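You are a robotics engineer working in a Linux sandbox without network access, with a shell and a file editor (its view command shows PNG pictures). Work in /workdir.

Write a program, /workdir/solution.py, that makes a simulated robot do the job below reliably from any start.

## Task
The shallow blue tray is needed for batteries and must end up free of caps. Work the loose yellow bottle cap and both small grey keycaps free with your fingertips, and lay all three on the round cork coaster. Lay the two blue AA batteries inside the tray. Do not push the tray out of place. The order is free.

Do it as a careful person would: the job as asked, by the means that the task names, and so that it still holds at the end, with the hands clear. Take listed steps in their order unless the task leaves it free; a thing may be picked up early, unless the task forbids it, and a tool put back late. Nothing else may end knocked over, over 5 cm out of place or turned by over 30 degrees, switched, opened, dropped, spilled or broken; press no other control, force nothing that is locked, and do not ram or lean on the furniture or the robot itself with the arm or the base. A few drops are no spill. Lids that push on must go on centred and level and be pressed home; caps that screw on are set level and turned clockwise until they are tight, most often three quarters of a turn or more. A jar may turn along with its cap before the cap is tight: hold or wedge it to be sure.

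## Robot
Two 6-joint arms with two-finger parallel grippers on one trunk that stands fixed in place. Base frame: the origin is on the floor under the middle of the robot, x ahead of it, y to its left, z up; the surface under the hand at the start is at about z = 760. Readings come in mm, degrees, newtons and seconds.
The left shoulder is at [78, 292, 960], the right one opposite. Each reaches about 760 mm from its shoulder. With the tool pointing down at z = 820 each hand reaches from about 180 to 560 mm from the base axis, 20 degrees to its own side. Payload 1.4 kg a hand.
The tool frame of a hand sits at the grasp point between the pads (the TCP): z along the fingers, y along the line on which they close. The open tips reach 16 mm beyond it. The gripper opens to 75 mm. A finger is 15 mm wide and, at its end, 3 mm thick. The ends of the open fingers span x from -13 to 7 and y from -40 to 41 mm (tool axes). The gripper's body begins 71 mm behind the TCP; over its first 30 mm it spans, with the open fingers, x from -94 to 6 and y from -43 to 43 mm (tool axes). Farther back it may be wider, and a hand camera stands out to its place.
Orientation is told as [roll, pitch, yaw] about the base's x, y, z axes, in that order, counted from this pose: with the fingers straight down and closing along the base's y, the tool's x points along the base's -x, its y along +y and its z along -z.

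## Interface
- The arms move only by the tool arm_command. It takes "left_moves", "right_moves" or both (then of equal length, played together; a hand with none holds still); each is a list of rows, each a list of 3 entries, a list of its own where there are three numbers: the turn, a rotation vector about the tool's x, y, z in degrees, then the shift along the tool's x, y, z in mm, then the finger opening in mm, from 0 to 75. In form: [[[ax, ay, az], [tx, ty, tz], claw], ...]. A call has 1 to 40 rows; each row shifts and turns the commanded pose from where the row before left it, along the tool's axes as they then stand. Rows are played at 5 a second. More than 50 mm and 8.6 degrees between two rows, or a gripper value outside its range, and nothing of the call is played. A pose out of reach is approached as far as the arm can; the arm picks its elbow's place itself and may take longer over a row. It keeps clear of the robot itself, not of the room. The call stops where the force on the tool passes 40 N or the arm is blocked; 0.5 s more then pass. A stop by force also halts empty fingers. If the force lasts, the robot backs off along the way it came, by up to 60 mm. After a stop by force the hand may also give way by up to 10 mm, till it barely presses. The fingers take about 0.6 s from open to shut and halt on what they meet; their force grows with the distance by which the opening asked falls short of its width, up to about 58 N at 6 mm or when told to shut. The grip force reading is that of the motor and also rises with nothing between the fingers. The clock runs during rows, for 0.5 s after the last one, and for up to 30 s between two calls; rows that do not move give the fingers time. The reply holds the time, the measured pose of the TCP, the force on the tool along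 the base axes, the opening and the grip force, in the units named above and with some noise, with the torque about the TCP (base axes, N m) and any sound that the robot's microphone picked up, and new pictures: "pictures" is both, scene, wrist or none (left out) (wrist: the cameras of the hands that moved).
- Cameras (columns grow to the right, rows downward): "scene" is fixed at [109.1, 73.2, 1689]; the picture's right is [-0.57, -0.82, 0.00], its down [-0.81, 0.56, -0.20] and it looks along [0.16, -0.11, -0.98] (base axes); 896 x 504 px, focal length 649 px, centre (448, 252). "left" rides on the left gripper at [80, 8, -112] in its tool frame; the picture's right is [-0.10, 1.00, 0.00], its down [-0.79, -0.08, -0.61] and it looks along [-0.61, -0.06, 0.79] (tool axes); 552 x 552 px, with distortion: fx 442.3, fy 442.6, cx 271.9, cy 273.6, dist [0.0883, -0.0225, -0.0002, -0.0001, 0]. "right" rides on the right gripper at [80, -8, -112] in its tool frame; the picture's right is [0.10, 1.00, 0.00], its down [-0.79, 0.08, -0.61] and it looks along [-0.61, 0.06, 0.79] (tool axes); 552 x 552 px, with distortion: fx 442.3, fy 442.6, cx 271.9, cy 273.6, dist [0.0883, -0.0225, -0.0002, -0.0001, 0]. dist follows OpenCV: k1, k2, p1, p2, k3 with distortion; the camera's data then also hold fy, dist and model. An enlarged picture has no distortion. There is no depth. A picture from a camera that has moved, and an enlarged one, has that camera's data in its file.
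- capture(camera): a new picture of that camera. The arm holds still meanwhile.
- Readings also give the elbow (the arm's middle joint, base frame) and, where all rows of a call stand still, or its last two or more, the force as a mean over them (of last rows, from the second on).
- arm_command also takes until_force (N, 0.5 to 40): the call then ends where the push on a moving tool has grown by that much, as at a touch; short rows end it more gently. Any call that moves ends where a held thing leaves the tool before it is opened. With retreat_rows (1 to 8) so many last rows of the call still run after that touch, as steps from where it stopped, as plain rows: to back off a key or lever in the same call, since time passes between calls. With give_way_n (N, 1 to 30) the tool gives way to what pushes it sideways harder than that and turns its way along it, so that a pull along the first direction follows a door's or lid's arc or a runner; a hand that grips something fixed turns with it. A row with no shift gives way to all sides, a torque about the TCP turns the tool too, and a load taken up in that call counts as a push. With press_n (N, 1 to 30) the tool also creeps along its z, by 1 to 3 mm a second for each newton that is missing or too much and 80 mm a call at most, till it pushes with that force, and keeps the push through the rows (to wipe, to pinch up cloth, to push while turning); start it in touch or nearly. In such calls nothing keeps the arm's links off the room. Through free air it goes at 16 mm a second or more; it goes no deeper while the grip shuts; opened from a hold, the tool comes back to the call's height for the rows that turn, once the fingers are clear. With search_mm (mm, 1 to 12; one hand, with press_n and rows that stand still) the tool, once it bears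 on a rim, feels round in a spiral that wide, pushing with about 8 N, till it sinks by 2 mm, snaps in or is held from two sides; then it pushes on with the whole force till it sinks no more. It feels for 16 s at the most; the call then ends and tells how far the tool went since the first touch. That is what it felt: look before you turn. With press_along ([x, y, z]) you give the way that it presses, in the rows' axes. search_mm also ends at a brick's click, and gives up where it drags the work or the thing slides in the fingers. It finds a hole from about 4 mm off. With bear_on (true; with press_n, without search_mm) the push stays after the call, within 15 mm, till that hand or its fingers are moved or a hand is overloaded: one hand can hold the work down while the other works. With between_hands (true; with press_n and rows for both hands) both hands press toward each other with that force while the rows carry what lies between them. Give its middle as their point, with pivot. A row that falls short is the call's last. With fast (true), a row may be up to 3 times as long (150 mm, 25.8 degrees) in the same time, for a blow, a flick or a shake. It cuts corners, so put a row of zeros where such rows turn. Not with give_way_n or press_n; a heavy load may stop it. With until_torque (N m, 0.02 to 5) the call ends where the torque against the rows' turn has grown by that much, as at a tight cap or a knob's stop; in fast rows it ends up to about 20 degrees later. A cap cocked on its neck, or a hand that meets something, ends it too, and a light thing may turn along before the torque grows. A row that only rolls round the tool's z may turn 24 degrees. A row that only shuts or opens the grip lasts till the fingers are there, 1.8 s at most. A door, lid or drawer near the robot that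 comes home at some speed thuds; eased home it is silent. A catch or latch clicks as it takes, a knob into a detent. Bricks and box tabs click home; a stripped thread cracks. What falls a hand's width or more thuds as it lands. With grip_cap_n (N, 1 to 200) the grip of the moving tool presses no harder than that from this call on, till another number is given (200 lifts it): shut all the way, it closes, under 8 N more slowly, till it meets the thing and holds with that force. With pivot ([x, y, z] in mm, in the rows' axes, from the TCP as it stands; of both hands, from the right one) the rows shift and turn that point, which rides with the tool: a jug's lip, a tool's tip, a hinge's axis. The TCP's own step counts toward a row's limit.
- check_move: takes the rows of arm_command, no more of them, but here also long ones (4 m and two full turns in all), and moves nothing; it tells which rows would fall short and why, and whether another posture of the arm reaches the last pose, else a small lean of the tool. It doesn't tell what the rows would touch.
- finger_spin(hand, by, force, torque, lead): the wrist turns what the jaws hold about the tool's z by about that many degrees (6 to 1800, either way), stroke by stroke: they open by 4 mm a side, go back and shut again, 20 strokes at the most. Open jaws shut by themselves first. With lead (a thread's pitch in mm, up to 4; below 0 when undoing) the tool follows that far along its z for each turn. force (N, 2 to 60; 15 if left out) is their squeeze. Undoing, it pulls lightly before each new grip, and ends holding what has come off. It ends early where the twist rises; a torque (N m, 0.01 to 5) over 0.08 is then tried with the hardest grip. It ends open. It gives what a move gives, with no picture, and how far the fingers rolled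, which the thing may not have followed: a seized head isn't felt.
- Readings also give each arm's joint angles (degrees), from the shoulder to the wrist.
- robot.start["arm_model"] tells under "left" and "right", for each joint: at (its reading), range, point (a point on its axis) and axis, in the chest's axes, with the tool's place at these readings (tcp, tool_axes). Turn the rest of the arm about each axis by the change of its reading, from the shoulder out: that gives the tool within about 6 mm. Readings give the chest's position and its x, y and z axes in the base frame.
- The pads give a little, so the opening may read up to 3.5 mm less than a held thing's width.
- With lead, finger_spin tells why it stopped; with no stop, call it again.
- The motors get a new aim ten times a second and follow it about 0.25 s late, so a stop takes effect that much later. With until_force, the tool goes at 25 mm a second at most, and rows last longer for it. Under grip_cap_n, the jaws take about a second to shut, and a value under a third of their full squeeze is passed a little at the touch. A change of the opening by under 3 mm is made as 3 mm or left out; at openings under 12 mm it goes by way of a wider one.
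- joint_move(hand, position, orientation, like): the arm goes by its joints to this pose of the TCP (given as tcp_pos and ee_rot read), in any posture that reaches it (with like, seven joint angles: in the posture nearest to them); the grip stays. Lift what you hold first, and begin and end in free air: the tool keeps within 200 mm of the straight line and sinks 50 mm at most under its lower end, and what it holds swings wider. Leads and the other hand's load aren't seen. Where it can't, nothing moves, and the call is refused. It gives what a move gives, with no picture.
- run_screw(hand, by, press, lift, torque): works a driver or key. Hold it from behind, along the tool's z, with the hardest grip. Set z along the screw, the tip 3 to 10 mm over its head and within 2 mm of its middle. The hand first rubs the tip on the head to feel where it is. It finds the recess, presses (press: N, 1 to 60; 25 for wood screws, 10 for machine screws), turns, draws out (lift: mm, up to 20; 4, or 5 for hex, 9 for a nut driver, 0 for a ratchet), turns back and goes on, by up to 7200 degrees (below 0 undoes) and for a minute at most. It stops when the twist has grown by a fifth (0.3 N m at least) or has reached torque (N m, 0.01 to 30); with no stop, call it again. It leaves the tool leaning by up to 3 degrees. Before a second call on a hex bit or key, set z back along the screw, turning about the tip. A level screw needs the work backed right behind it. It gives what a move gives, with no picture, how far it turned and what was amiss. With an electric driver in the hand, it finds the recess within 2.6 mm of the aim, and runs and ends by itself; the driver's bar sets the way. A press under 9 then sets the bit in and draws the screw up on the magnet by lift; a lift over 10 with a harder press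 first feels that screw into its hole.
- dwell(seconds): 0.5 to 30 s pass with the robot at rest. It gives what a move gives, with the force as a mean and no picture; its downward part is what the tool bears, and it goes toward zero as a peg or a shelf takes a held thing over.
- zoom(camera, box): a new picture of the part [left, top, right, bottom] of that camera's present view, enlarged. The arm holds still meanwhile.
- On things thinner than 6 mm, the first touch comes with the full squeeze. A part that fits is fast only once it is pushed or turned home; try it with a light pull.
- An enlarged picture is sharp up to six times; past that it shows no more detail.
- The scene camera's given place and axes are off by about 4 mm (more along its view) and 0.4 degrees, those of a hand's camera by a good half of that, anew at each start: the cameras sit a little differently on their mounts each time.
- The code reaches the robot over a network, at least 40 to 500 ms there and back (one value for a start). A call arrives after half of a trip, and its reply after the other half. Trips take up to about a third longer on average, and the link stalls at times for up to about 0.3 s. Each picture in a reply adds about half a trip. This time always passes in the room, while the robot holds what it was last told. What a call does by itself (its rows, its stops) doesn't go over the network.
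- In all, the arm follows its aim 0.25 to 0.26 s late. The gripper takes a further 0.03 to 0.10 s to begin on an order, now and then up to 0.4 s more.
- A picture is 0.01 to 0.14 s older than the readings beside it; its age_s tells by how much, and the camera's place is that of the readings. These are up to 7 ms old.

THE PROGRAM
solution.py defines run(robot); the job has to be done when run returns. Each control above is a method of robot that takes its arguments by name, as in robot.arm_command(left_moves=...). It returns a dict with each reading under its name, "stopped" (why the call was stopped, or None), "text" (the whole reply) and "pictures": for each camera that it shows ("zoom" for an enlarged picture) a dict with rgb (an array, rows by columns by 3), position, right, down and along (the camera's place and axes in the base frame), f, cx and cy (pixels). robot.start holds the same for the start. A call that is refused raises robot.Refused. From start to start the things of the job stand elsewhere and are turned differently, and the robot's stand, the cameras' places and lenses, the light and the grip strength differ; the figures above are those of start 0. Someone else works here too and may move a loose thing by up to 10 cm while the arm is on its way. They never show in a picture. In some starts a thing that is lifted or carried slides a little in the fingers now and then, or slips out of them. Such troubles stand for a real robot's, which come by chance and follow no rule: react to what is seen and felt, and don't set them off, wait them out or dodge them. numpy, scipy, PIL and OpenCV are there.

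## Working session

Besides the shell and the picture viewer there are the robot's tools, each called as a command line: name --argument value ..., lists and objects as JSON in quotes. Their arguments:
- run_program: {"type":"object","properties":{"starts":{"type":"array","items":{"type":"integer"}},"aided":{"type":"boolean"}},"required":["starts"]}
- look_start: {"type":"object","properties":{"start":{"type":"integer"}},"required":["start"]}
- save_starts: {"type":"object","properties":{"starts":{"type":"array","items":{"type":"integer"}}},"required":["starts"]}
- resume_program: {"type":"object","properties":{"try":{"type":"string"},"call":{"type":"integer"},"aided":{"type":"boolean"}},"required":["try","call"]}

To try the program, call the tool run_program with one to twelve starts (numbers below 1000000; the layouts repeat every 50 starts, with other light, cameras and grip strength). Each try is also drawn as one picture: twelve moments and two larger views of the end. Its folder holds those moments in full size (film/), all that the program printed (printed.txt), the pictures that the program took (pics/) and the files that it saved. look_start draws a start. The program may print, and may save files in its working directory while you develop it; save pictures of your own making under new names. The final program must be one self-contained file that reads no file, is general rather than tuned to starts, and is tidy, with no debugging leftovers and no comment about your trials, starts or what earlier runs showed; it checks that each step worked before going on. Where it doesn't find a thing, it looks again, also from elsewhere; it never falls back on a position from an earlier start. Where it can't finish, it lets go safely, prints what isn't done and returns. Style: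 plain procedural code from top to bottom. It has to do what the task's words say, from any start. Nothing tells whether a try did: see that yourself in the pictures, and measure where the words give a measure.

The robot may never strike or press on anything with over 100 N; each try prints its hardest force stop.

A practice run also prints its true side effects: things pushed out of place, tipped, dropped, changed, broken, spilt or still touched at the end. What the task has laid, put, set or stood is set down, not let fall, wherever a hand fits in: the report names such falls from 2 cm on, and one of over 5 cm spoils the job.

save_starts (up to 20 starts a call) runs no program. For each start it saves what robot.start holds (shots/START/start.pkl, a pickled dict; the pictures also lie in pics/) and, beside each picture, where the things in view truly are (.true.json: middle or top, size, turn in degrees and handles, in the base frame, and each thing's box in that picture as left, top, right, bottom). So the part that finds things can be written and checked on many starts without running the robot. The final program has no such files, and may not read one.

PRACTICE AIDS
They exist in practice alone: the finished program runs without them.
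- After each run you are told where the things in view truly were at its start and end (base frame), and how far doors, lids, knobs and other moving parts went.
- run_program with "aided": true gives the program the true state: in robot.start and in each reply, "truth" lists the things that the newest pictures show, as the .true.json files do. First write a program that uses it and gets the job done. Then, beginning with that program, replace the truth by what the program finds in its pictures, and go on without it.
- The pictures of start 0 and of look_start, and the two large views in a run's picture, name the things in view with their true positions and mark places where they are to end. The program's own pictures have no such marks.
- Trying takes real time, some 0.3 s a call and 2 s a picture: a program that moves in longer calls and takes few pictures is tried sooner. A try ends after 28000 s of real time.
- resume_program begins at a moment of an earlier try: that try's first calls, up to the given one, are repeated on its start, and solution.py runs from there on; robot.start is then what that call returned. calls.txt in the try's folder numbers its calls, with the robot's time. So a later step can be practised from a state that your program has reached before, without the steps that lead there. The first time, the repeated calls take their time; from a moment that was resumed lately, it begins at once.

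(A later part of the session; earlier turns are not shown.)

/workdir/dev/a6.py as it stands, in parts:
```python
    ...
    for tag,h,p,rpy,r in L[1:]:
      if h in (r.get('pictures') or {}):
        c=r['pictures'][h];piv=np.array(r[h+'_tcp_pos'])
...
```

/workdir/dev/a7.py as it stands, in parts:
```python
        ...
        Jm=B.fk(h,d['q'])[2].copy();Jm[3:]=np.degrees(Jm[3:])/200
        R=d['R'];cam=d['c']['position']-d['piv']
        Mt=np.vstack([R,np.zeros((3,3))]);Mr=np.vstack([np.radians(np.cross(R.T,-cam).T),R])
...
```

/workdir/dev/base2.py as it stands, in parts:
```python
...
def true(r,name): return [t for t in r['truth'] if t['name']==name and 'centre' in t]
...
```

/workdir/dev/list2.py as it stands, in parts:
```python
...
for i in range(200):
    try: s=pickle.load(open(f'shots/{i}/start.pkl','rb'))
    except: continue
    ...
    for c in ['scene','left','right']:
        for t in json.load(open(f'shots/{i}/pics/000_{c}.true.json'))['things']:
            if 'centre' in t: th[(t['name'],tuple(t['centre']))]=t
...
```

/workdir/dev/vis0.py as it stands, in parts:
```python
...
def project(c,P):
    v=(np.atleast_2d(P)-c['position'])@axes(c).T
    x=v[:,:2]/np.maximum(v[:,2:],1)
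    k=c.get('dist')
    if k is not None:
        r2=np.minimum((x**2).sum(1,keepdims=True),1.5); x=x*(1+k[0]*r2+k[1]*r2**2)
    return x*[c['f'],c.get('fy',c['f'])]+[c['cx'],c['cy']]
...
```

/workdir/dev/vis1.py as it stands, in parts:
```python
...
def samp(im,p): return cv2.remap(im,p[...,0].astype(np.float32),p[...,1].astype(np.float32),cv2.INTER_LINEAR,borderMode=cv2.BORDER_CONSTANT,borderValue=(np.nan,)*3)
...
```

View /workdir/dev/v.png

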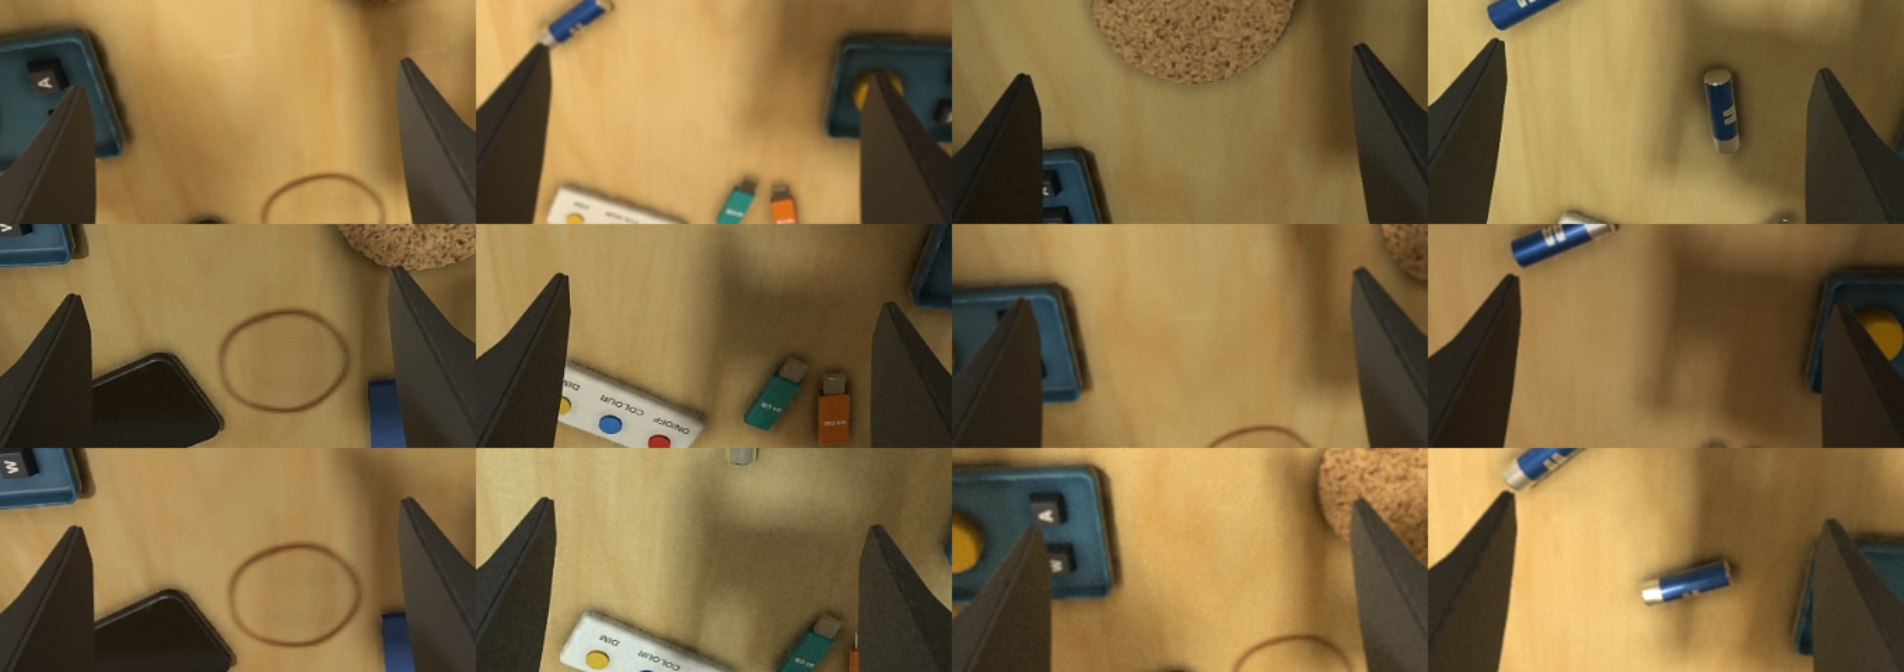

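```bash
cd /workdir; cat > dev/a8.py <<'E'
import sys,pickle,json; sys.path.insert(0,'dev')
from vis1 import *
np.set_printoptions(suppress=True,linewidth=200,precision=2)
def truth(i):
    th={}
    for c in ['scene','left','right']:
        for t in json.load(open(f'shots/{i}/pics/000_{c}.true.json'))['things']:
            if 'centre' in t: th[(t['name'],tuple(t['centre']))]=t
    return list(th.values())
o=[]
for i in [1,8,13,21,29,32,35,38,15,23,39,20]:
    c=pickle.load(open(f'shots/{i}/start.pkl','rb'))['pictures']['scene']
    X,Y=np.meshgrid(np.arange(760,140,-1.7),np.arange(480,-480,-1.7),indexing='ij')
    uv=project(c,np.c_[X.ravel(),Y.ravel(),np.full(X.size,765)]).reshape(*X.shape,2)
    im=np.nan_to_num(samp(c['rgb'].astype(np.float32),uv)).astype(np.uint8)
    cv2.putText(im,str(i),(10,30),0,1,(255,0,0),2);o.append(im)
cv2.imwrite('dev/v.png',np.vstack([np.hstack(o[k:k+3]) for k in range(0,12,3)])[:,:,::-1])
E
python3 dev/a8.py
```

```text
(no output)
```

View /workdir/dev/v.png

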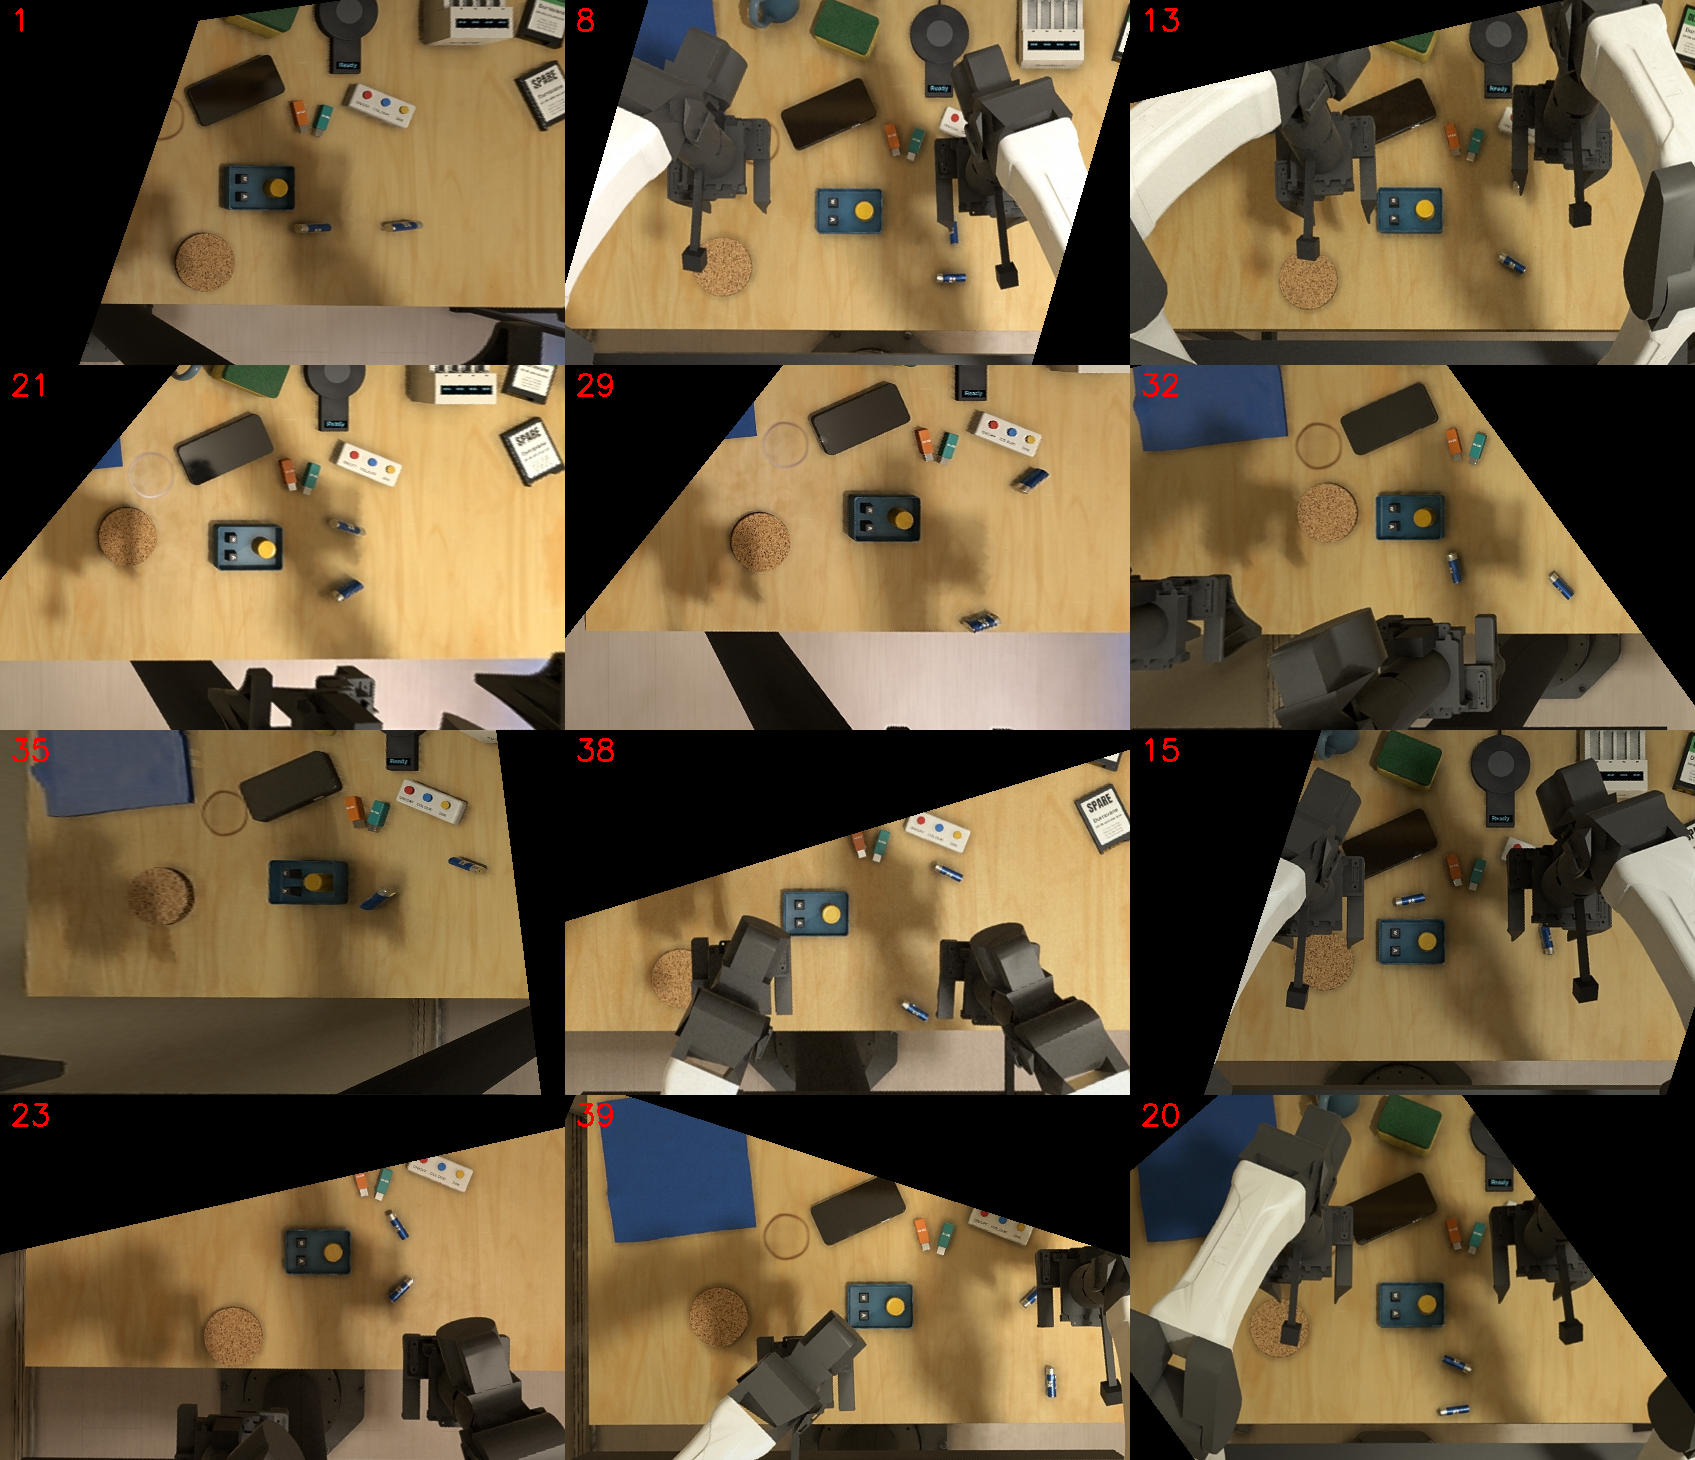

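```bash
cd /workdir; cat > dev/a9.py <<'E'
import sys,pickle,json,collections; sys.path.insert(0,'dev')
from vis1 import *
np.set_printoptions(suppress=True,linewidth=200,precision=2)
St=collections.defaultdict(list)
for i in range(40):
  s=pickle.load(open(f'shots/{i}/start.pkl','rb'))
  for cam in ['scene','left','right']:
    c=s['pictures'][cam];im=cv2.GaussianBlur(c['rgb'].astype(np.float32),(0,0),.8)
    X,Y=np.meshgrid(np.arange(280,560,4),np.arange(-350,350,4))
    uv=project(c,np.c_[X.ravel(),Y.ravel(),np.full(X.size,760)]).reshape(*X.shape,2)
    px=samp(im,uv).reshape(-1,3);px=px[np.isfinite(px[:,0])]
    b=(px[:,2]-px[:,0])/(px[:,2]+px[:,0]+10);px=px[(b<-.22)&(px[:,0]>70)]
    px=px[px[:,1]>np.percentile(px[:,1],40)];w=np.median(px,0)
    St['woodraw'].append([(w[2]-w[0])/(w[2]+w[0]+10),w[1]/w[0],w[1]/w[2],w[1],np.mean(px[:,0]>252)])
    im=im*(np.array([215,170,100])/w);B=(im[...,2]-im[...,0])/(im[...,2]+im[...,0]+10)
    for t in json.load(open(f'shots/{i}/pics/000_{cam}.true.json'))['things']:
        if 'box' not in t or 'size' not in t: continue
        l,tp,r,bt=t['box'];n=t['name']
        if min(r-l,bt-tp)<12 or l<2 or tp<2 or r>im.shape[1]-3 or bt>im.shape[0]-3: continue
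        p=im[tp:bt,l:r].reshape(-1,3);b=B[tp:bt,l:r].ravel()
        if n in('alkaline battery','teal memory stick','battery tray'): m=b>max(.1,np.percentile(b,70))
        elif n in('lid','orange memory stick'): m=b<np.percentile(b,30)
        elif 'keycap' in n: m=b<np.percentile(b,40);n='key'
        elif n in('coaster','mobile phone'): 
            p=im[(2*tp+bt)//3:(tp+2*bt)//3,(2*l+r)//3:(l+2*r)//3].reshape(-1,3);m=np.ones(len(p),bool)
        else: continue
        if m.sum()<10: continue
        q=np.median(p[m],0);St[n].append([(q[2]-q[0])/(q[2]+q[0]+10),(q[1]+3)/(q[0]+3),(q[1]+3)/(q[2]+3),q[1],0])
for k,v in St.items():
    v=np.array(v);print(f'{k:20s}',len(v),*[f'{nm} {np.percentile(v[:,j],[0,5,50,95,100])}' for j,nm in enumerate(['blue','G/R','G/B','G'])])
print(np.percentile(np.array(St['woodraw'])[:,4],[50,90,100]))
E
python3 dev/a9.py
```

```text
woodraw              120 blue [-0.43 -0.38 -0.33 -0.29 -0.26] G/R [0.71 0.77 0.81 0.85 0.88] G/B [1.5  1.55 1.67 1.76 1.89] G [ 94.85 117.17 147.53 180.37 198.55]
lid                  98 blue [-0.85 -0.83 -0.76 -0.56 -0.49] G/R [0.67 0.68 0.71 0.77 0.8 ] G/B [2.33 2.7  5.61 8.4  9.94] G [ 46.03  96.9  124.81 202.   218.78]
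coaster              68 blue [-0.51 -0.47 -0.41 -0.37 -0.2 ] G/R [0.66 0.67 0.72 0.74 0.78] G/B [1.18 1.64 1.72 1.94 2.11] G [ 62.41  80.19 130.17 151.63 161.2 ]
key                  189 blue [-0.29 -0.18 -0.09 -0.04 -0.03] G/R [0.78 0.88 0.94 0.99 1.03] G/B [1.04 1.06 1.13 1.29 1.47] G [ 23.69  37.84  57.8   83.44 100.8 ]
alkaline battery     149 blue [0.16 0.23 0.32 0.39 0.43] G/R [1.12 1.24 1.4  1.58 1.64] G/B [0.61 0.64 0.71 0.79 0.84] G [ 34.08  37.5   59.26  88.63 113.2 ]
battery tray         89 blue [0.11 0.13 0.19 0.28 0.29] G/R [1.25 1.29 1.4  1.55 1.57] G/B [0.84 0.87 0.94 1.01 1.05] G [32.03 43.01 66.29 95.23 99.8 ]
mobile phone         90 blue [-0.52 -0.48 -0.29 -0.1  -0.06] G/R [0.66 0.7  0.81 1.01 1.06] G/B [1.21 1.24 1.53 2.17 2.41] G [18.54 21.61 32.06 47.95 65.22]
orange memory stick  72 blue [-0.8  -0.79 -0.74 -0.52 -0.37] G/R [0.46 0.47 0.51 0.63 0.77] G/B [1.7  2.   3.59 4.46 4.74] G [ 51.21  58.11 101.23 121.17 140.86]
teal memory stick    77 blue [0.12 0.14 0.3  0.39 0.41] G/R [1.51 1.62 2.19 2.61 2.64] G/B [1.08 1.12 1.16 1.29 1.31] G [ 65.82  70.73 122.85 148.02 161.13]
[0.   0.   0.27]
```

```bash
cd /workdir; cat > dev/a10.py <<'E'
import sys,pickle,json; sys.path.insert(0,'dev')
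from vis1 import *
o=[];k=[]
for i in range(40):
  s=pickle.load(open(f'shots/{i}/start.pkl','rb'))
  for cam in ['left','right']:
    im=s['pictures'][cam]['rgb']
    for t in json.load(open(f'shots/{i}/pics/000_{cam}.true.json'))['things']:
        if 'box' not in t: continue
        l,tp,r,bt=t['box'];x,y=(l+r)//2,(tp+bt)//2
        if t['name']=='alkaline battery' and max(r-l,bt-tp)>62 and 55<x<495 and 55<y<400:
            o.append(cv2.resize(im[y-55:y+55,x-55:x+55],(240,240),interpolation=cv2.INTER_CUBIC))
        if t['name']=='coaster' and 110<x<440 and 110<y<400: k.append(cv2.resize(im[y-110:y+110,x-110:x+110],(240,240)))
print(len(o),len(k));o=o[:16]+k[:8]
while len(o)<24:o.append(o[0]*0)
cv2.imwrite('dev/v.png',np.vstack([np.hstack(o[k:k+8]) for k in range(0,24,8)])[:,:,::-1])
E
python3 dev/a10.py
```

```text
39 24
```

View /workdir/dev/v.png

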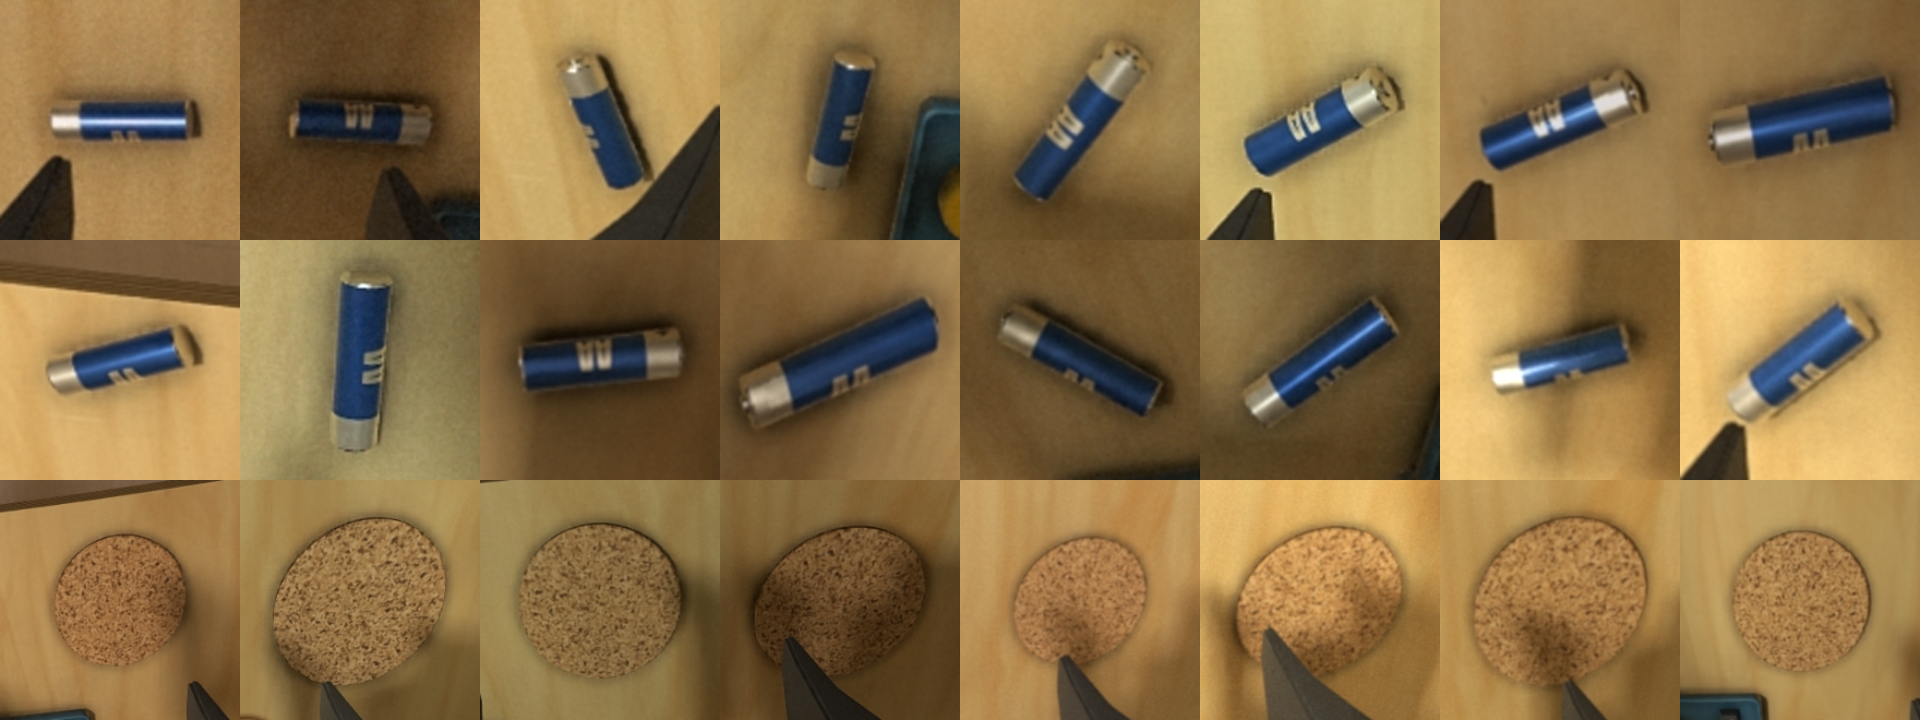

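```bash
cd /workdir; mkdir -p src; cat > src/a_geometry.py <<'E'
"""Moves the bottle cap and both keycaps from the blue tray to the cork coaster, then lays both batteries in the tray.

The scene camera tells roughly where things are, and the hand cameras place them exactly. The tray's rim serves as the
gauge for each arm's joint offsets, and the fingertips as the gauge for each hand camera's mount.
Units are mm, degrees and newtons. A thing's pose is (x, y, yaw) on the desk; a hand's pose is (position, tool axes).
"""
import cv2
import numpy as np
from scipy.optimize import least_squares
from scipy.spatial.transform import Rotation

DESK = 760.0
TRAY_FLOOR = 3.6
TRAY_INSIDE = np.array([33.0, 50.0])
SLEEVE = 37.5
WOOD = np.array([215.0, 170.0, 100.0])

# Length, width, height and corner radius of each kind of thing, and how many of it there are.
SIZE = {'tray': (75.0, 110.0, 14.0, 6.0), 'coaster': (100.0, 100.0, 6.0, 50.0), 'cap': (31.5, 31.5, 13.0, 15.75),
        'battery': (50.5, 14.4, 14.4, 1.0), 'keycap': (18.0, 18.0, 9.0, 1.0)}
COUNT = {'tray': 1, 'coaster': 1, 'cap': 1, 'battery': 2, 'keycap': 2}
GOAL = {'cap': 'coaster', 'keycap': 'coaster', 'battery': 'tray'}

# A finger's cross-sections from the tip up: z, front x, back x and thickness in the tool frame.
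FINGER = np.array([[16.0, 4.0, -9.0, 2.5], [-8.0, 6.0, -33.0, 7.0], [-50.0, 14.0, -75.0, 38.0]])
GRIP_POINT = np.array([-3.0, 0.0, 12.0])

JOINTS = [0, 1, 3, 4, 5, 6]
FRICTION_LAG = np.array([0.15, 0.68, 0.45, 0.33, 0.2, 0.22])
OFFSET_SPREAD = np.array([0.5, 1.0, 1.2, 1.2, 1.2, 3.0])
ELBOW_UP = np.array([0.0, 35.0, 90.0, 35.0, 90.0, 0.0])


# ---------------------------------------------------------------- geometry

def rotation(vector):
    return cv2.Rodrigues(np.radians(np.array(vector, float)))[0]


def tool_axes(yaw, lean=0.0, roll=0.0):
    """Fingers down, turned by yaw, with their tips leaning forward by lean."""
    return rotation([0, 0, yaw]) @ rotation([0, -lean, 0]) @ rotation([roll, 0, 0]) @ np.diag([-1.0, 1.0, -1.0])


def to_world(pose, points, foot=0.0):
    return np.asarray(points, float) @ rotation([0, 0, pose[2]]).T + [pose[0], pose[1], foot]


def to_local(pose, points):
    return (np.asarray(points, float)[..., :2] - pose[:2]) @ rotation([0, 0, pose[2]])[:2, :2]


def box_distance(points, half, radius):
    """Signed distance of points from a rounded box about the origin; below zero inside."""
    beyond = np.abs(points) - (np.asarray(half) - radius)
    return np.linalg.norm(np.maximum(beyond, 0), axis=-1) + np.minimum(beyond.max(axis=-1), 0) - radius


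def distance_from(thing, points):
    length, width, _, radius = SIZE[thing['kind']]
    return box_distance(to_local(thing['pose'], points), (length / 2, width / 2), radius)


def contour(kind, z=0.0, inset=0.0):
    """A thing's outline at one height, in its own frame."""
    length, width, _, radius = SIZE[kind]
    angles = np.radians((np.linspace(0, 90, 7) + 90 * np.arange(4)[:, None]).ravel())
    corners = np.repeat([[1, 1], [-1, 1], [-1, -1], [1, -1]], 7, axis=0)
    radius = max(radius - inset, 1.0)
    points = corners * (np.array([length, width]) / 2 - inset - radius) + radius * np.c_[np.cos(angles), np.sin(angles)]
    return np.c_[points, np.full(len(points), z)]


def solid(kind):
    """Points whose convex hull is the thing."""
    layers = {'tray': [(14, 1), (13.7, 0.3), (13, 0), (0, 0)], 'cap': [(13, 2.8), (12.2, 0.9), (10.2, 0), (0, 0)],
              'keycap': [(9, 2.7), (0, 0.3)]}
    return np.vstack([contour(kind, z, inset) for z, inset in layers[kind]])


def finger_points(opening, side, levels, across=2):
    """Points on the inner and outer face of one finger at the given tool z levels."""
    points = []
    for z in levels:
        front, back, thickness = (np.interp(-z, -FINGER[:, 0], FINGER[:, k]) for k in (1, 2, 3))
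        points += [(x, side * (opening / 2 + y), z) for x in np.linspace(front, back, across) for y in (0, thickness)]
    return np.array(points)


# ---------------------------------------------------------------- kinematics

def make_arm(start, name):
    model = start['arm_model'][name]
    part = {key: np.array(model[key], float)[JOINTS] for key in ('at', 'range', 'point', 'axis')}
    arm = {'name': name, 'zero': part['at'], 'range': part['range'], 'points': part['point'],
           'axes': part['axis'] / np.linalg.norm(part['axis'], axis=1, keepdims=True),
           'chest': np.array(start['chest position'], float), 'tcp': np.array(model['tcp'], float),
           'tool': Rotation.from_matrix(np.transpose(model['tool_axes'])).as_matrix(),
           'offsets': np.zeros(6), 'doubt': np.diag(OFFSET_SPREAD ** 2), 'mount': np.zeros(3), 'sag': np.zeros(6),
           'opening': 75.0, 'load': None, 'gauged': False, 'mount_gauged': False}
    take_readings(arm, start)
    arm['aim'] = arm['joints']
    return arm


def take_readings(arm, reply):
    name = arm['name']
    roll, pitch, yaw = reply[name + '_ee_rot']
    read = np.array(reply[name + '_tcp_pos'], float), tool_axes(yaw, -pitch, roll)
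    arm['joints'] = inverse(arm, read, np.array(reply[name + '_joint angles'], float)[JOINTS])[0]
    arm['width'] = reply[name + '_width']
    arm['lift_force'] = reply[name + '_contact_force'][2]


def forward(arm, joints):
    """The TCP's position, the tool's axes, and the TCP's shift and turn for a degree of each joint."""
    turn, shift, axes, points = np.eye(3), arm['chest'], [], []
    for axis, point, angle in zip(arm['axes'], arm['points'], joints - arm['zero']):
        axes.append(turn @ axis)
        points.append(turn @ point + shift)
        step = rotation(axis * angle)
        shift = shift + turn @ (point - step @ point)
        turn = turn @ step
    position = turn @ arm['tcp'] + shift
    return position, turn @ arm['tool'], np.hstack([np.radians(np.cross(axes, position - points)), axes]).T


def inverse(arm, pose, joints=ELBOW_UP):
    """Joint angles for a pose, and whether they reach it."""
    weight = np.array([1, 1, 1, 3.5, 3.5, 3.5])
    for _ in range(30):
        position, axes, jacobian = forward(arm, joints)
        error = weight * np.r_[pose[0] - position, Rotation.from_matrix(pose[1] @ axes.T).as_rotvec(degrees=True)]
        if np.linalg.norm(error) < 0.02:
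            return joints, True
        jacobian = weight[:, None] * jacobian
        step = np.linalg.solve(jacobian.T @ jacobian + 0.01 * np.eye(6), jacobian.T @ error)
        joints = joints + step * min(1.0, 25 / np.abs(step).max())
    return joints, False


def hand_pose(arm):
    """Where the hand truly is: the readings, corrected by the joint offsets."""
    return forward(arm, arm['joints'] + arm['offsets'])[:2]


E
cat > src/b_vision.py <<'E'
# ---------------------------------------------------------------- cameras

def make_camera(picture):
    return {'position': np.array(picture['position'], float),
            'axes': np.array([picture['right'], picture['down'], picture['along']], float),
            'focal': np.array([picture['f'], picture.get('fy', picture['f'])]),
            'centre': np.array([picture['cx'], picture['cy']]), 'bend': picture.get('dist', (0.0, 0.0))[:2]}


def project(camera, points):
    seen = (points - camera['position']) @ camera['axes'].T
    flat = seen[..., :2] / np.maximum(seen[..., 2:], 1.0)
    square = np.minimum((flat ** 2).sum(axis=-1, keepdims=True), 1.5)
    return flat * (1 + camera['bend'][0] * square + camera['bend'][1] * square ** 2) * camera['focal'] + camera['centre']


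def camera_on_tool(arm, picture):
    """A hand camera's place in its tool's frame."""
    position, axes, _ = forward(arm, arm['joints'])
    camera = make_camera(picture)
    return dict(camera, position=(camera['position'] - position) @ axes + arm['mount'], axes=camera['axes'] @ axes)


def camera_in_world(arm, on_tool, offsets):
    position, axes, _ = forward(arm, arm['joints'] + offsets)
    return dict(on_tool, position=position + axes @ on_tool['position'], axes=on_tool['axes'] @ axes.T)


def sample(image, pixels, outside=np.nan):
    pixels = pixels.astype(np.float32)
    return cv2.remap(image, pixels[..., 0], pixels[..., 1], cv2.INTER_LINEAR, borderValue=(outside,) * 3)


def blur(image, sigma):
    return cv2.GaussianBlur(image.astype(np.float32), (0, 0), sigma)


def ramp(values, zero, one):
    return np.clip((values - zero) / (one - zero), 0, 1)


def blueness(rgb):
    return (rgb[..., 2] - rgb[..., 0]) / (rgb[..., 2] + rgb[..., 0] + 10)


def wood_colour(rgb):
    """The desk's colour where it is lit, by which a camera's pictures are balanced."""
    pixels = blur(rgb, 1.5).reshape(-1, 3)
    pixels = pixels[(blueness(pixels) < -0.23) & (pixels[:, 0] < 252) & (pixels[:, 1] > 0.65 * pixels[:, 0])]
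    if len(pixels) < 1000:
        return WOOD
    return np.median(pixels[pixels[:, 1] >= np.median(pixels[:, 1])], axis=0)


def hand_mask(arm, on_tool, shape):
    """Where a hand hides the desk from its own camera."""
    parts = [finger_points(arm['width'], side, FINGER[k:k + 2, 0]) for side in (-1, 1) for k in (0, 1)]
    if arm['load']:
        parts.append(arm['load']['hull'])
    mask = np.zeros(shape, np.uint8)
    for part in parts:
        cv2.fillConvexPoly(mask, cv2.convexHull(project(on_tool, part).round().astype(np.int32)), 1)
    mask[int(0.75 * shape[0]):] = 1
    return cv2.dilate(mask, np.ones((9, 9), np.uint8))


def arms_mask(arms, camera, shape):
    """Where the arms may hide the desk from the scene camera."""
    mask = np.zeros(shape, np.uint8)
    for arm in arms:
        position, axes = hand_pose(arm)
        for z in np.linspace(-220, -25, 8):
            centre = position + axes @ [-30, 0, z]
            depth = (centre - camera['position']) @ camera['axes'][2]
            if depth > 100:
                pixel = project(camera, centre).round().astype(int).tolist()
                cv2.circle(mask, pixel, int(65 * camera['focal'][0] / depth), 1, -1)
    return mask


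def make_view(picture, camera, wood, hidden):
    """A colour-balanced picture, with a map for each kind of thing of how much each pixel looks like it."""
    sharp = blur(picture['rgb'] * (WOOD / wood), 0.8)
    rgb = blur(sharp, 0.8)
    blue = blueness(rgb)
    green_red = (rgb[..., 1] + 3) / (rgb[..., 0] + 3)
    green_blue = (rgb[..., 1] + 3) / (rgb[..., 2] + 3)
    maps = {'tray': ramp(blue, -0.15, 0.05) * ramp(green_blue, 1.3, 1.12),
            'coaster': ramp(blue, -0.2, -0.28) * ramp(green_blue, 3.2, 2.6),
            'cap': ramp(green_blue, 2.0, 2.6) * ramp(green_red, 0.58, 0.66),
            'battery': ramp(blue, 0.0, 0.12) * ramp(green_blue, 0.92, 0.74),
            'keycap': ramp(blue, -0.3, -0.2) * ramp(blue, 0.1, 0.0) * ramp(rgb[..., 1], 150, 110)}
    return {'camera': camera, 'sharp': sharp, 'blue': blue, 'maps': maps, 'clear': (1 - hidden).astype(np.float32)}


# ---------------------------------------------------------------- finding things

def disc(diameter):
    return cv2.getStructuringElement(cv2.MORPH_ELLIPSE, (int(diameter) | 1,) * 2)


def graininess(view, pixels, clear):
    """How speckled the desk is, as cork is and wood is not."""
    light = np.log(sample(view['sharp'], pixels, 100.0)[..., 1] + 10)
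    grain = blur(np.abs(light - cv2.medianBlur(light, 5)), 1.5)
    warm = (sample(view['maps']['coaster'], pixels, 0.0) > 0.5) & clear
    calm = np.percentile(grain[warm], 25) if warm.any() else 1.0
    return ramp(grain, 1.5 * calm + 0.002, 2.5 * calm + 0.006)


def without_large_patches(likeness, width, area):
    """Drops from a map the patches that are too large to be the thing."""
    mask = cv2.morphologyEx((blur(likeness, 1.0) > 0.5).astype(np.uint8), cv2.MORPH_OPEN, disc(0.6 * width))
    _, labels, stats, _ = cv2.connectedComponentsWithStats(mask)
    large = (stats[labels, cv2.CC_STAT_AREA] > 4 * area) & (labels > 0)
    return likeness * (cv2.dilate(large.astype(np.uint8), disc(0.6 * width)) == 0)


def spot(view, centre, span, kinds):
    """Rough poses of things within span of a point, by matching their footprints on a plan of the desk."""
    cell = 1.25
    xs, ys = (np.arange(middle - half, middle + half, cell) for middle, half in zip(centre, span))
    grid = np.stack(np.meshgrid(xs, ys, [DESK + 8], indexing='ij'), axis=-1)[:, :, 0]
    pixels = project(view['camera'], grid)
    clear = sample(view['clear'], pixels, 0.0) > 0.99
    found = []
    for kind in kinds:
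        length, width, _, radius = SIZE[kind]
        length = SLEEVE if kind == 'battery' else length
        likeness = sample(view['maps'][kind], pixels, 0.0) * clear
        if kind == 'coaster':
            likeness = likeness * graininess(view, pixels, clear)
        likeness = without_large_patches(likeness, min(width, 30) / cell, length * width / cell ** 2)
        likeness = np.where(clear, likeness, 0.2).astype(np.float32)
        steps = np.arange(-int(0.7 * max(length, width) / cell) - 6, int(0.7 * max(length, width) / cell) + 7) * cell
        patch = np.stack(np.meshgrid(steps, steps, indexing='ij'), axis=-1)
        yaws = {'tray': np.arange(-90, 90, 6), 'battery': np.arange(-90, 90, 12)}.get(kind, [0])
        scores = []
        for yaw in yaws:
            edge = box_distance(to_local(np.array([0, 0, yaw]), patch), (length / 2, width / 2), radius)
            inside, around = edge < 0, (edge > 2) & (edge < 8)
            scores.append(cv2.filter2D(likeness, -1, inside / inside.sum() - around / around.sum()))
        score, best_yaw = np.max(scores, axis=0), np.argmax(scores, axis=0)
        for _ in range(COUNT[kind] + 3):
            peak = np.unravel_index(score.argmax(), score.shape)
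            if score[peak] < 0.35:
                break
            thing = {'kind': kind, 'pose': np.r_[grid[peak][:2], yaws[best_yaw[peak]]], 'score': float(score[peak])}
            found.append(thing)
            score[distance_from(thing, grid) < 0.35 * width] = 0
    return found


def silhouette(camera, points):
    """Samples of a convex body's outline: its points in space, and the outward directions in the picture."""
    pixels = project(camera, points)
    hull = cv2.convexHull(pixels.astype(np.float32), returnPoints=False)[:, 0]
    samples, normals = [], []
    for a, b in zip(hull, np.roll(hull, -1)):
        run = pixels[b] - pixels[a]
        length = np.linalg.norm(run)
        normal = np.array([run[1], -run[0]]) / (length + 1e-9)
        normal *= np.sign(normal @ (pixels[a] - pixels.mean(axis=0)))
        count = int(length / 3 + 0.6)
        for share in (np.arange(count) + 0.5) / max(count, 1):
            samples.append(points[a] + share * (points[b] - points[a]))
            normals.append(normal)
    return np.reshape(samples, (-1, 3)), np.reshape(normals, (-1, 2))


def trace_edges(view, likeness, pixels, normals, reach):
    """The edge along each normal, where the likeness drops: its pixel, and whether there is one."""
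    def along(image, shifts):
        return sample(image, pixels[:, None] + normals[:, None] * shifts[..., None])

    shifts = np.arange(-reach - 2.5, reach + 2.6, 0.5)
    profile = along(likeness, shifts)
    drop = np.nan_to_num(profile[:, :-10] - profile[:, 10:]) * (1 - 0.3 * (shifts[5:-5] / reach) ** 2)
    rough = shifts[5:-5][drop.argmax(axis=1)]
    near = np.arange(-3, 3.1, 0.25)
    colours = np.nan_to_num(along(view['sharp'], rough[:, None] + near))
    change = colours[:, -1] - colours[:, 0]
    change -= 0.75 * change.mean(axis=1, keepdims=True)
    slope = np.diff((colours * change[:, None]).sum(axis=2), axis=1)
    slope = np.maximum(slope - 0.5 * slope.max(axis=1, keepdims=True), 0)
    exact = rough + slope @ (near[1:] - 0.125) / (slope.sum(axis=1) + 1e-9)
    return pixels + normals * exact[:, None], drop.max(axis=1) > 0.3


def fit_outline(view, likeness, outline, place, guess, spread, reaches):
    """Fits a model to the edges in a picture.

    outline(values) gives samples of the model and their normals, and place(values, samples) their pixels. The values
    are held to the guess by the matrix spread. Gives the values, their covariance, and the number of samples that lie
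    on an edge with their share of those in view.
    """
    values, doubt, hits, share = guess, spread @ spread.T, 0, 0.0
    for reach in reaches:
        samples, normals = outline(values)
        if len(samples) < 8:
            return guess, doubt, 0, 0.0
        pixels = place(values, samples)
        in_view = np.isfinite(sample(likeness, pixels[None])[0])
        edges, traced = trace_edges(view, likeness, pixels, normals, reach)
        if traced.sum() < 8:
            return guess, doubt, 0, 0.0
        samples, normals, edges = samples[traced], normals[traced], edges[traced]

        def misfit(scaled):
            miss = ((place(guess + spread @ scaled, samples) - edges) * normals).sum(axis=1) / (reach / 5)
            return np.r_[np.sign(miss) * np.sqrt(np.log1p(miss ** 2)), scaled]

        fit = least_squares(misfit, np.linalg.solve(spread, values - guess), method='lm', max_nfev=300)
        values = guess + spread @ fit.x
        doubt = spread @ np.linalg.inv(fit.jac.T @ fit.jac) @ spread.T
        hits = int((np.abs(fit.fun[:len(samples)]) < 1.3).sum())
        share = hits / max(in_view.sum(), 1)
    return values, doubt, hits, share


def visible(view, likeness):
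    return np.where(view['clear'] > 0, likeness, np.nan).astype(np.float32)


def shifted(camera, pose, foot):
    """The camera as it stands in a thing's own frame."""
    turn = rotation([0, 0, pose[2]])
    return dict(camera, position=(camera['position'] - [pose[0], pose[1], foot]) @ turn, axes=camera['axes'] @ turn)


def gauge_mount(arm, view):
    """Finds by the fingertips how the hand camera sits on its mount."""
    camera = view['on_tool']
    likeness = np.where(view['blue'] < 0.0, -np.log(view['sharp'][..., 1] + 5), np.nan).astype(np.float32)

    def moved(shift):
        return dict(camera, position=camera['position'] + shift)

    def outline(shift):
        parts = [silhouette(moved(shift), finger_points(arm['width'], side, FINGER[:2, 0])) for side in (-1, 1)]
        samples, normals = (np.vstack(part) for part in zip(*parts))
        return samples[samples[:, 2] > 0], normals[samples[:, 2] > 0]

    shift, doubt, hits, share = fit_outline(view, likeness, outline, lambda values, samples: project(moved(values), samples),
                                            np.zeros(3), 3.0 * np.eye(3), (16, 8, 4))
    if hits > 40 and share > 0.75:
        arm['mount'] = arm['mount'] + shift
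        arm['mount_gauged'] = True
    return shift, doubt, hits, share


def gauge_on_tray(arm, view, tray, yaw_spread):
    """Fits the tray's rim, and with it the arm's joint offsets. The walls mirror the desk, so their foot is left out."""
    def camera(values):
        return shifted(camera_in_world(arm, view['on_tool'], values[3:]), values[:3], DESK)

    def outline(values):
        samples, normals = silhouette(camera(values), solid('tray'))
        return samples[samples[:, 2] > 9], normals[samples[:, 2] > 9]

    spread = np.diag([15.0, 15.0, yaw_spread, 0, 0, 0, 0, 0, 0])
    spread[3:, 3:] = np.linalg.cholesky(arm['doubt'] + 0.07 ** 2 * np.eye(6))
    values, doubt, hits, share = fit_outline(
        view, visible(view, view['maps']['tray']), outline, lambda values, samples: project(camera(values), samples),
        np.r_[tray['pose'], arm['offsets']], spread, (24, 12, 5, 3))
    tray['fit'] = hits, share
    if hits < 30 or share < 0.5:
        return False
    tray['pose'], arm['offsets'], arm['doubt'] = values[:3], values[3:], doubt[3:, 3:]
    view['camera'] = camera_in_world(arm, view['on_tool'], arm['offsets'])
    return True


def fit_cap(view, thing):
    """Fits the outline of the bottle cap or a keycap."""
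    kind = thing['kind']
    likeness = view['maps'][kind]
    if kind == 'cap' and thing['rests_on'] == 'tray':
        likeness = ramp(view['blue'], 0.1, -0.3)

    def camera(pose):
        return shifted(view['camera'], pose, thing['foot'])

    fits = [fit_outline(view, visible(view, likeness), lambda pose: silhouette(camera(pose), solid(kind)),
                        lambda pose, samples: project(camera(pose), samples), np.r_[thing['pose'][:2], yaw],
                        np.diag([5.0, 5.0, 25.0 if kind == 'keycap' else 0.1]), (9, 5, 4))
            for yaw in ((0, 30, 60) if kind == 'keycap' else (0,))]
    pose, _, hits, share = max(fits, key=lambda fit: fit[2])
    thing['fit'] = hits, share
    if hits >= 12:
        thing['pose'] = pose
    return hits >= 12


def sleeve_frame(camera):
    """For a camera in a battery's frame: the ways from the axis toward the camera and square to that."""
    toward = camera['position'] * [0, 1, 1]
    toward /= np.linalg.norm(toward)
    return toward, np.cross(toward, [1, 0, 0])


def battery_middle(view, camera, on_tray):
    """How far along its axis a battery's middle lies, from its blue sleeve and the silver band at one end of that."""
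    toward, across = sleeve_frame(camera)
    along = np.arange(-50, 50.1, 0.5)
    angles = np.radians(np.linspace(-40, 40, 9))[:, None, None]
    surface = along[:, None] * [1, 0, 0] + SIZE['battery'][1] / 2 * (np.cos(angles) * toward + np.sin(angles) * across)
    pixels = project(camera, surface)
    sleeve = np.percentile(sample(view['maps']['battery'], pixels, 0.0), 70, axis=0)
    offset = np.abs(along[:, None] - along) - SLEEVE / 2
    match = ((offset < 0) * 1.0 - ((offset > 0) & (offset < 6))) @ sleeve
    middle = along[np.argmax(np.where(np.abs(along) < 19, match, -np.inf))]
    blue = np.median(sample(view['blue'], pixels, 0.1 if on_tray else -0.4), axis=0)
    ends = [np.median(blue[np.abs(along - middle - side * (SLEEVE / 2 + 6)) < 4]) for side in (-1, 1)]
    band = 1 if (ends[1] < ends[0]) == on_tray else -1
    return middle + band * 5.8, ends


def fit_battery(view, thing):
    """Fits the flanks of a battery's sleeve, then finds its middle."""
    radius = SIZE['battery'][1] / 2

    def camera(pose):
        return shifted(view['camera'], pose, thing['foot'] + radius)

    def outline(pose):
        across = sleeve_frame(camera(pose))[1]
        sides = np.repeat([-1, 1], 21)[:, None]
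        samples = np.tile(np.linspace(-15, 15, 21), 2)[:, None] * [1, 0, 0] + sides * radius * across
        run = project(camera(pose), samples + [1, 0, 0]) - project(camera(pose), samples)
        normals = run[:, ::-1] * [1, -1] / np.linalg.norm(run, axis=1, keepdims=True)
        outward = project(camera(pose), samples + sides * across) - project(camera(pose), samples)
        return samples, normals * np.sign((normals * outward).sum(axis=1, keepdims=True))

    pose, _, hits, share = fit_outline(view, visible(view, view['maps']['battery']), outline,
                                       lambda pose, samples: project(camera(pose), samples), thing['pose'],
                                       np.diag([3.0, 3.0, 15.0]), (12, 8, 7))
    thing['fit'] = hits, share
    if hits < 14:
        return False
    middle, thing['ends'] = battery_middle(view, camera(pose), thing['rests_on'] == 'tray')
    thing['pose'] = np.r_[to_world(pose, [middle, 0, 0])[:2], pose[2]]
    return True


E
cat > dev/lib.py <<'E'
import pickle,json,glob,time,sys
exec(open('/workdir/src/a_geometry.py').read());exec(open('/workdir/src/b_vision.py').read())
np.set_printoptions(suppress=True,linewidth=200,precision=2)
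NAME={'lid':'cap','coaster':'coaster','spare w keycap':'keycap','spare a keycap':'keycap','alkaline battery':'battery','battery tray':'tray'}
def truth(i):
    th={}
    for c in ['scene','left','right']:
        for t in json.load(open(f'/workdir/shots/{i}/pics/000_{c}.true.json'))['things']:
            if 'centre' in t and t['name'] in NAME: th[(t['name'],tuple(t['centre']))]=t
    return list(th.values())
def shot(i): return pickle.load(open(f'/workdir/shots/{i}/start.pkl','rb'))
def wrist_view(arm,pic,wood=None):
    on=camera_on_tool(arm,pic)
    v=make_view(pic,camera_in_world(arm,on,arm['offsets']),wood_colour(pic['rgb']) if wood is None else wood,hand_mask(arm,on,pic['rgb'].shape[:2]));v['on_tool']=on
    return v
E
cat > dev/t1.py <<'E'
exec(open('dev/lib.py').read())
M=[];o=[]
for i in range(40):
    s=shot(i)
    for h in ['left','right']:
        arm=make_arm(s,h);v=wrist_view(arm,s['pictures'][h]);sh,d,hits,share=gauge_mount(arm,v)
        M.append(np.r_[sh,np.sqrt(np.diag(d)),hits,share])
        if i in(5,12,8):
            v=wrist_view(arm,s['pictures'][h]);im=s['pictures'][h]['rgb'].copy()
            if i==8:
                im[cv2.Canny((v['clear']*255).astype(np.uint8),50,100)>0]=(255,0,0);o.append(cv2.resize(im,(480,480)));continue
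            for side in (-1,1):
                X,n=silhouette(v['on_tool'],finger_points(75,side,FINGER[:2,0]));uv=project(v['on_tool'],X);c=project(v['on_tool'],np.array([4,side*38,16.])).astype(int)-[40,15]
                z=cv2.resize(im[c[1]:c[1]+80,c[0]:c[0]+80],None,fx=6,fy=6,interpolation=cv2.INTER_CUBIC)
                for p in uv: cv2.circle(z,tuple(((p-c)*6+2.5).round().astype(int).tolist()),2,(255,0,0),-1)
                if side==1 or i==5:o.append(z)
M=np.array(M);print(M[0::2].mean(0),M[0::2].std(0));print(M[1::2].mean(0),M[1::2].std(0));print(np.sort(M[:,7]))
cv2.imwrite('dev/v.png',np.vstack([np.hstack(o[:4]),np.hstack(o[4:8])])[:,:,::-1])
E
time python3 dev/t1.py
```

```text
[-2.42  0.46  1.73  0.12  0.06  0.24 54.77  0.62] [ 2.32  1.42  2.32  0.01  0.01  0.05 11.99  0.13]
[-2.46  0.01  1.69  0.12  0.05  0.21 71.03  0.77] [1.77 1.31 2.38 0.02 0.   0.02 8.81 0.09]
[0.38 0.42 0.43 0.45 0.47 0.48 0.48 0.48 0.49 0.5  0.52 0.52 0.52 0.53 0.56 0.56 0.57 0.58 0.6  0.6  0.6  0.62 0.62 0.62 0.62 0.63 0.64 0.64 0.65 0.65 0.67 0.67 0.67 0.68 0.68 0.69 0.69 0.69 0.71
 0.71 0.71 0.72 0.72 0.73 0.73 0.74 0.75 0.75 0.76 0.76 0.78 0.78 0.78 0.78 0.78 0.78 0.78 0.78 0.79 0.79 0.8  0.8  0.81 0.82 0.82 0.82 0.82 0.83 0.84 0.85 0.85 0.86 0.86 0.87 0.88 0.89 0.89 0.9
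 0.9  0.9 ]
real	0m4.658s
user	0m4.007s
sys	0m0.420s
```

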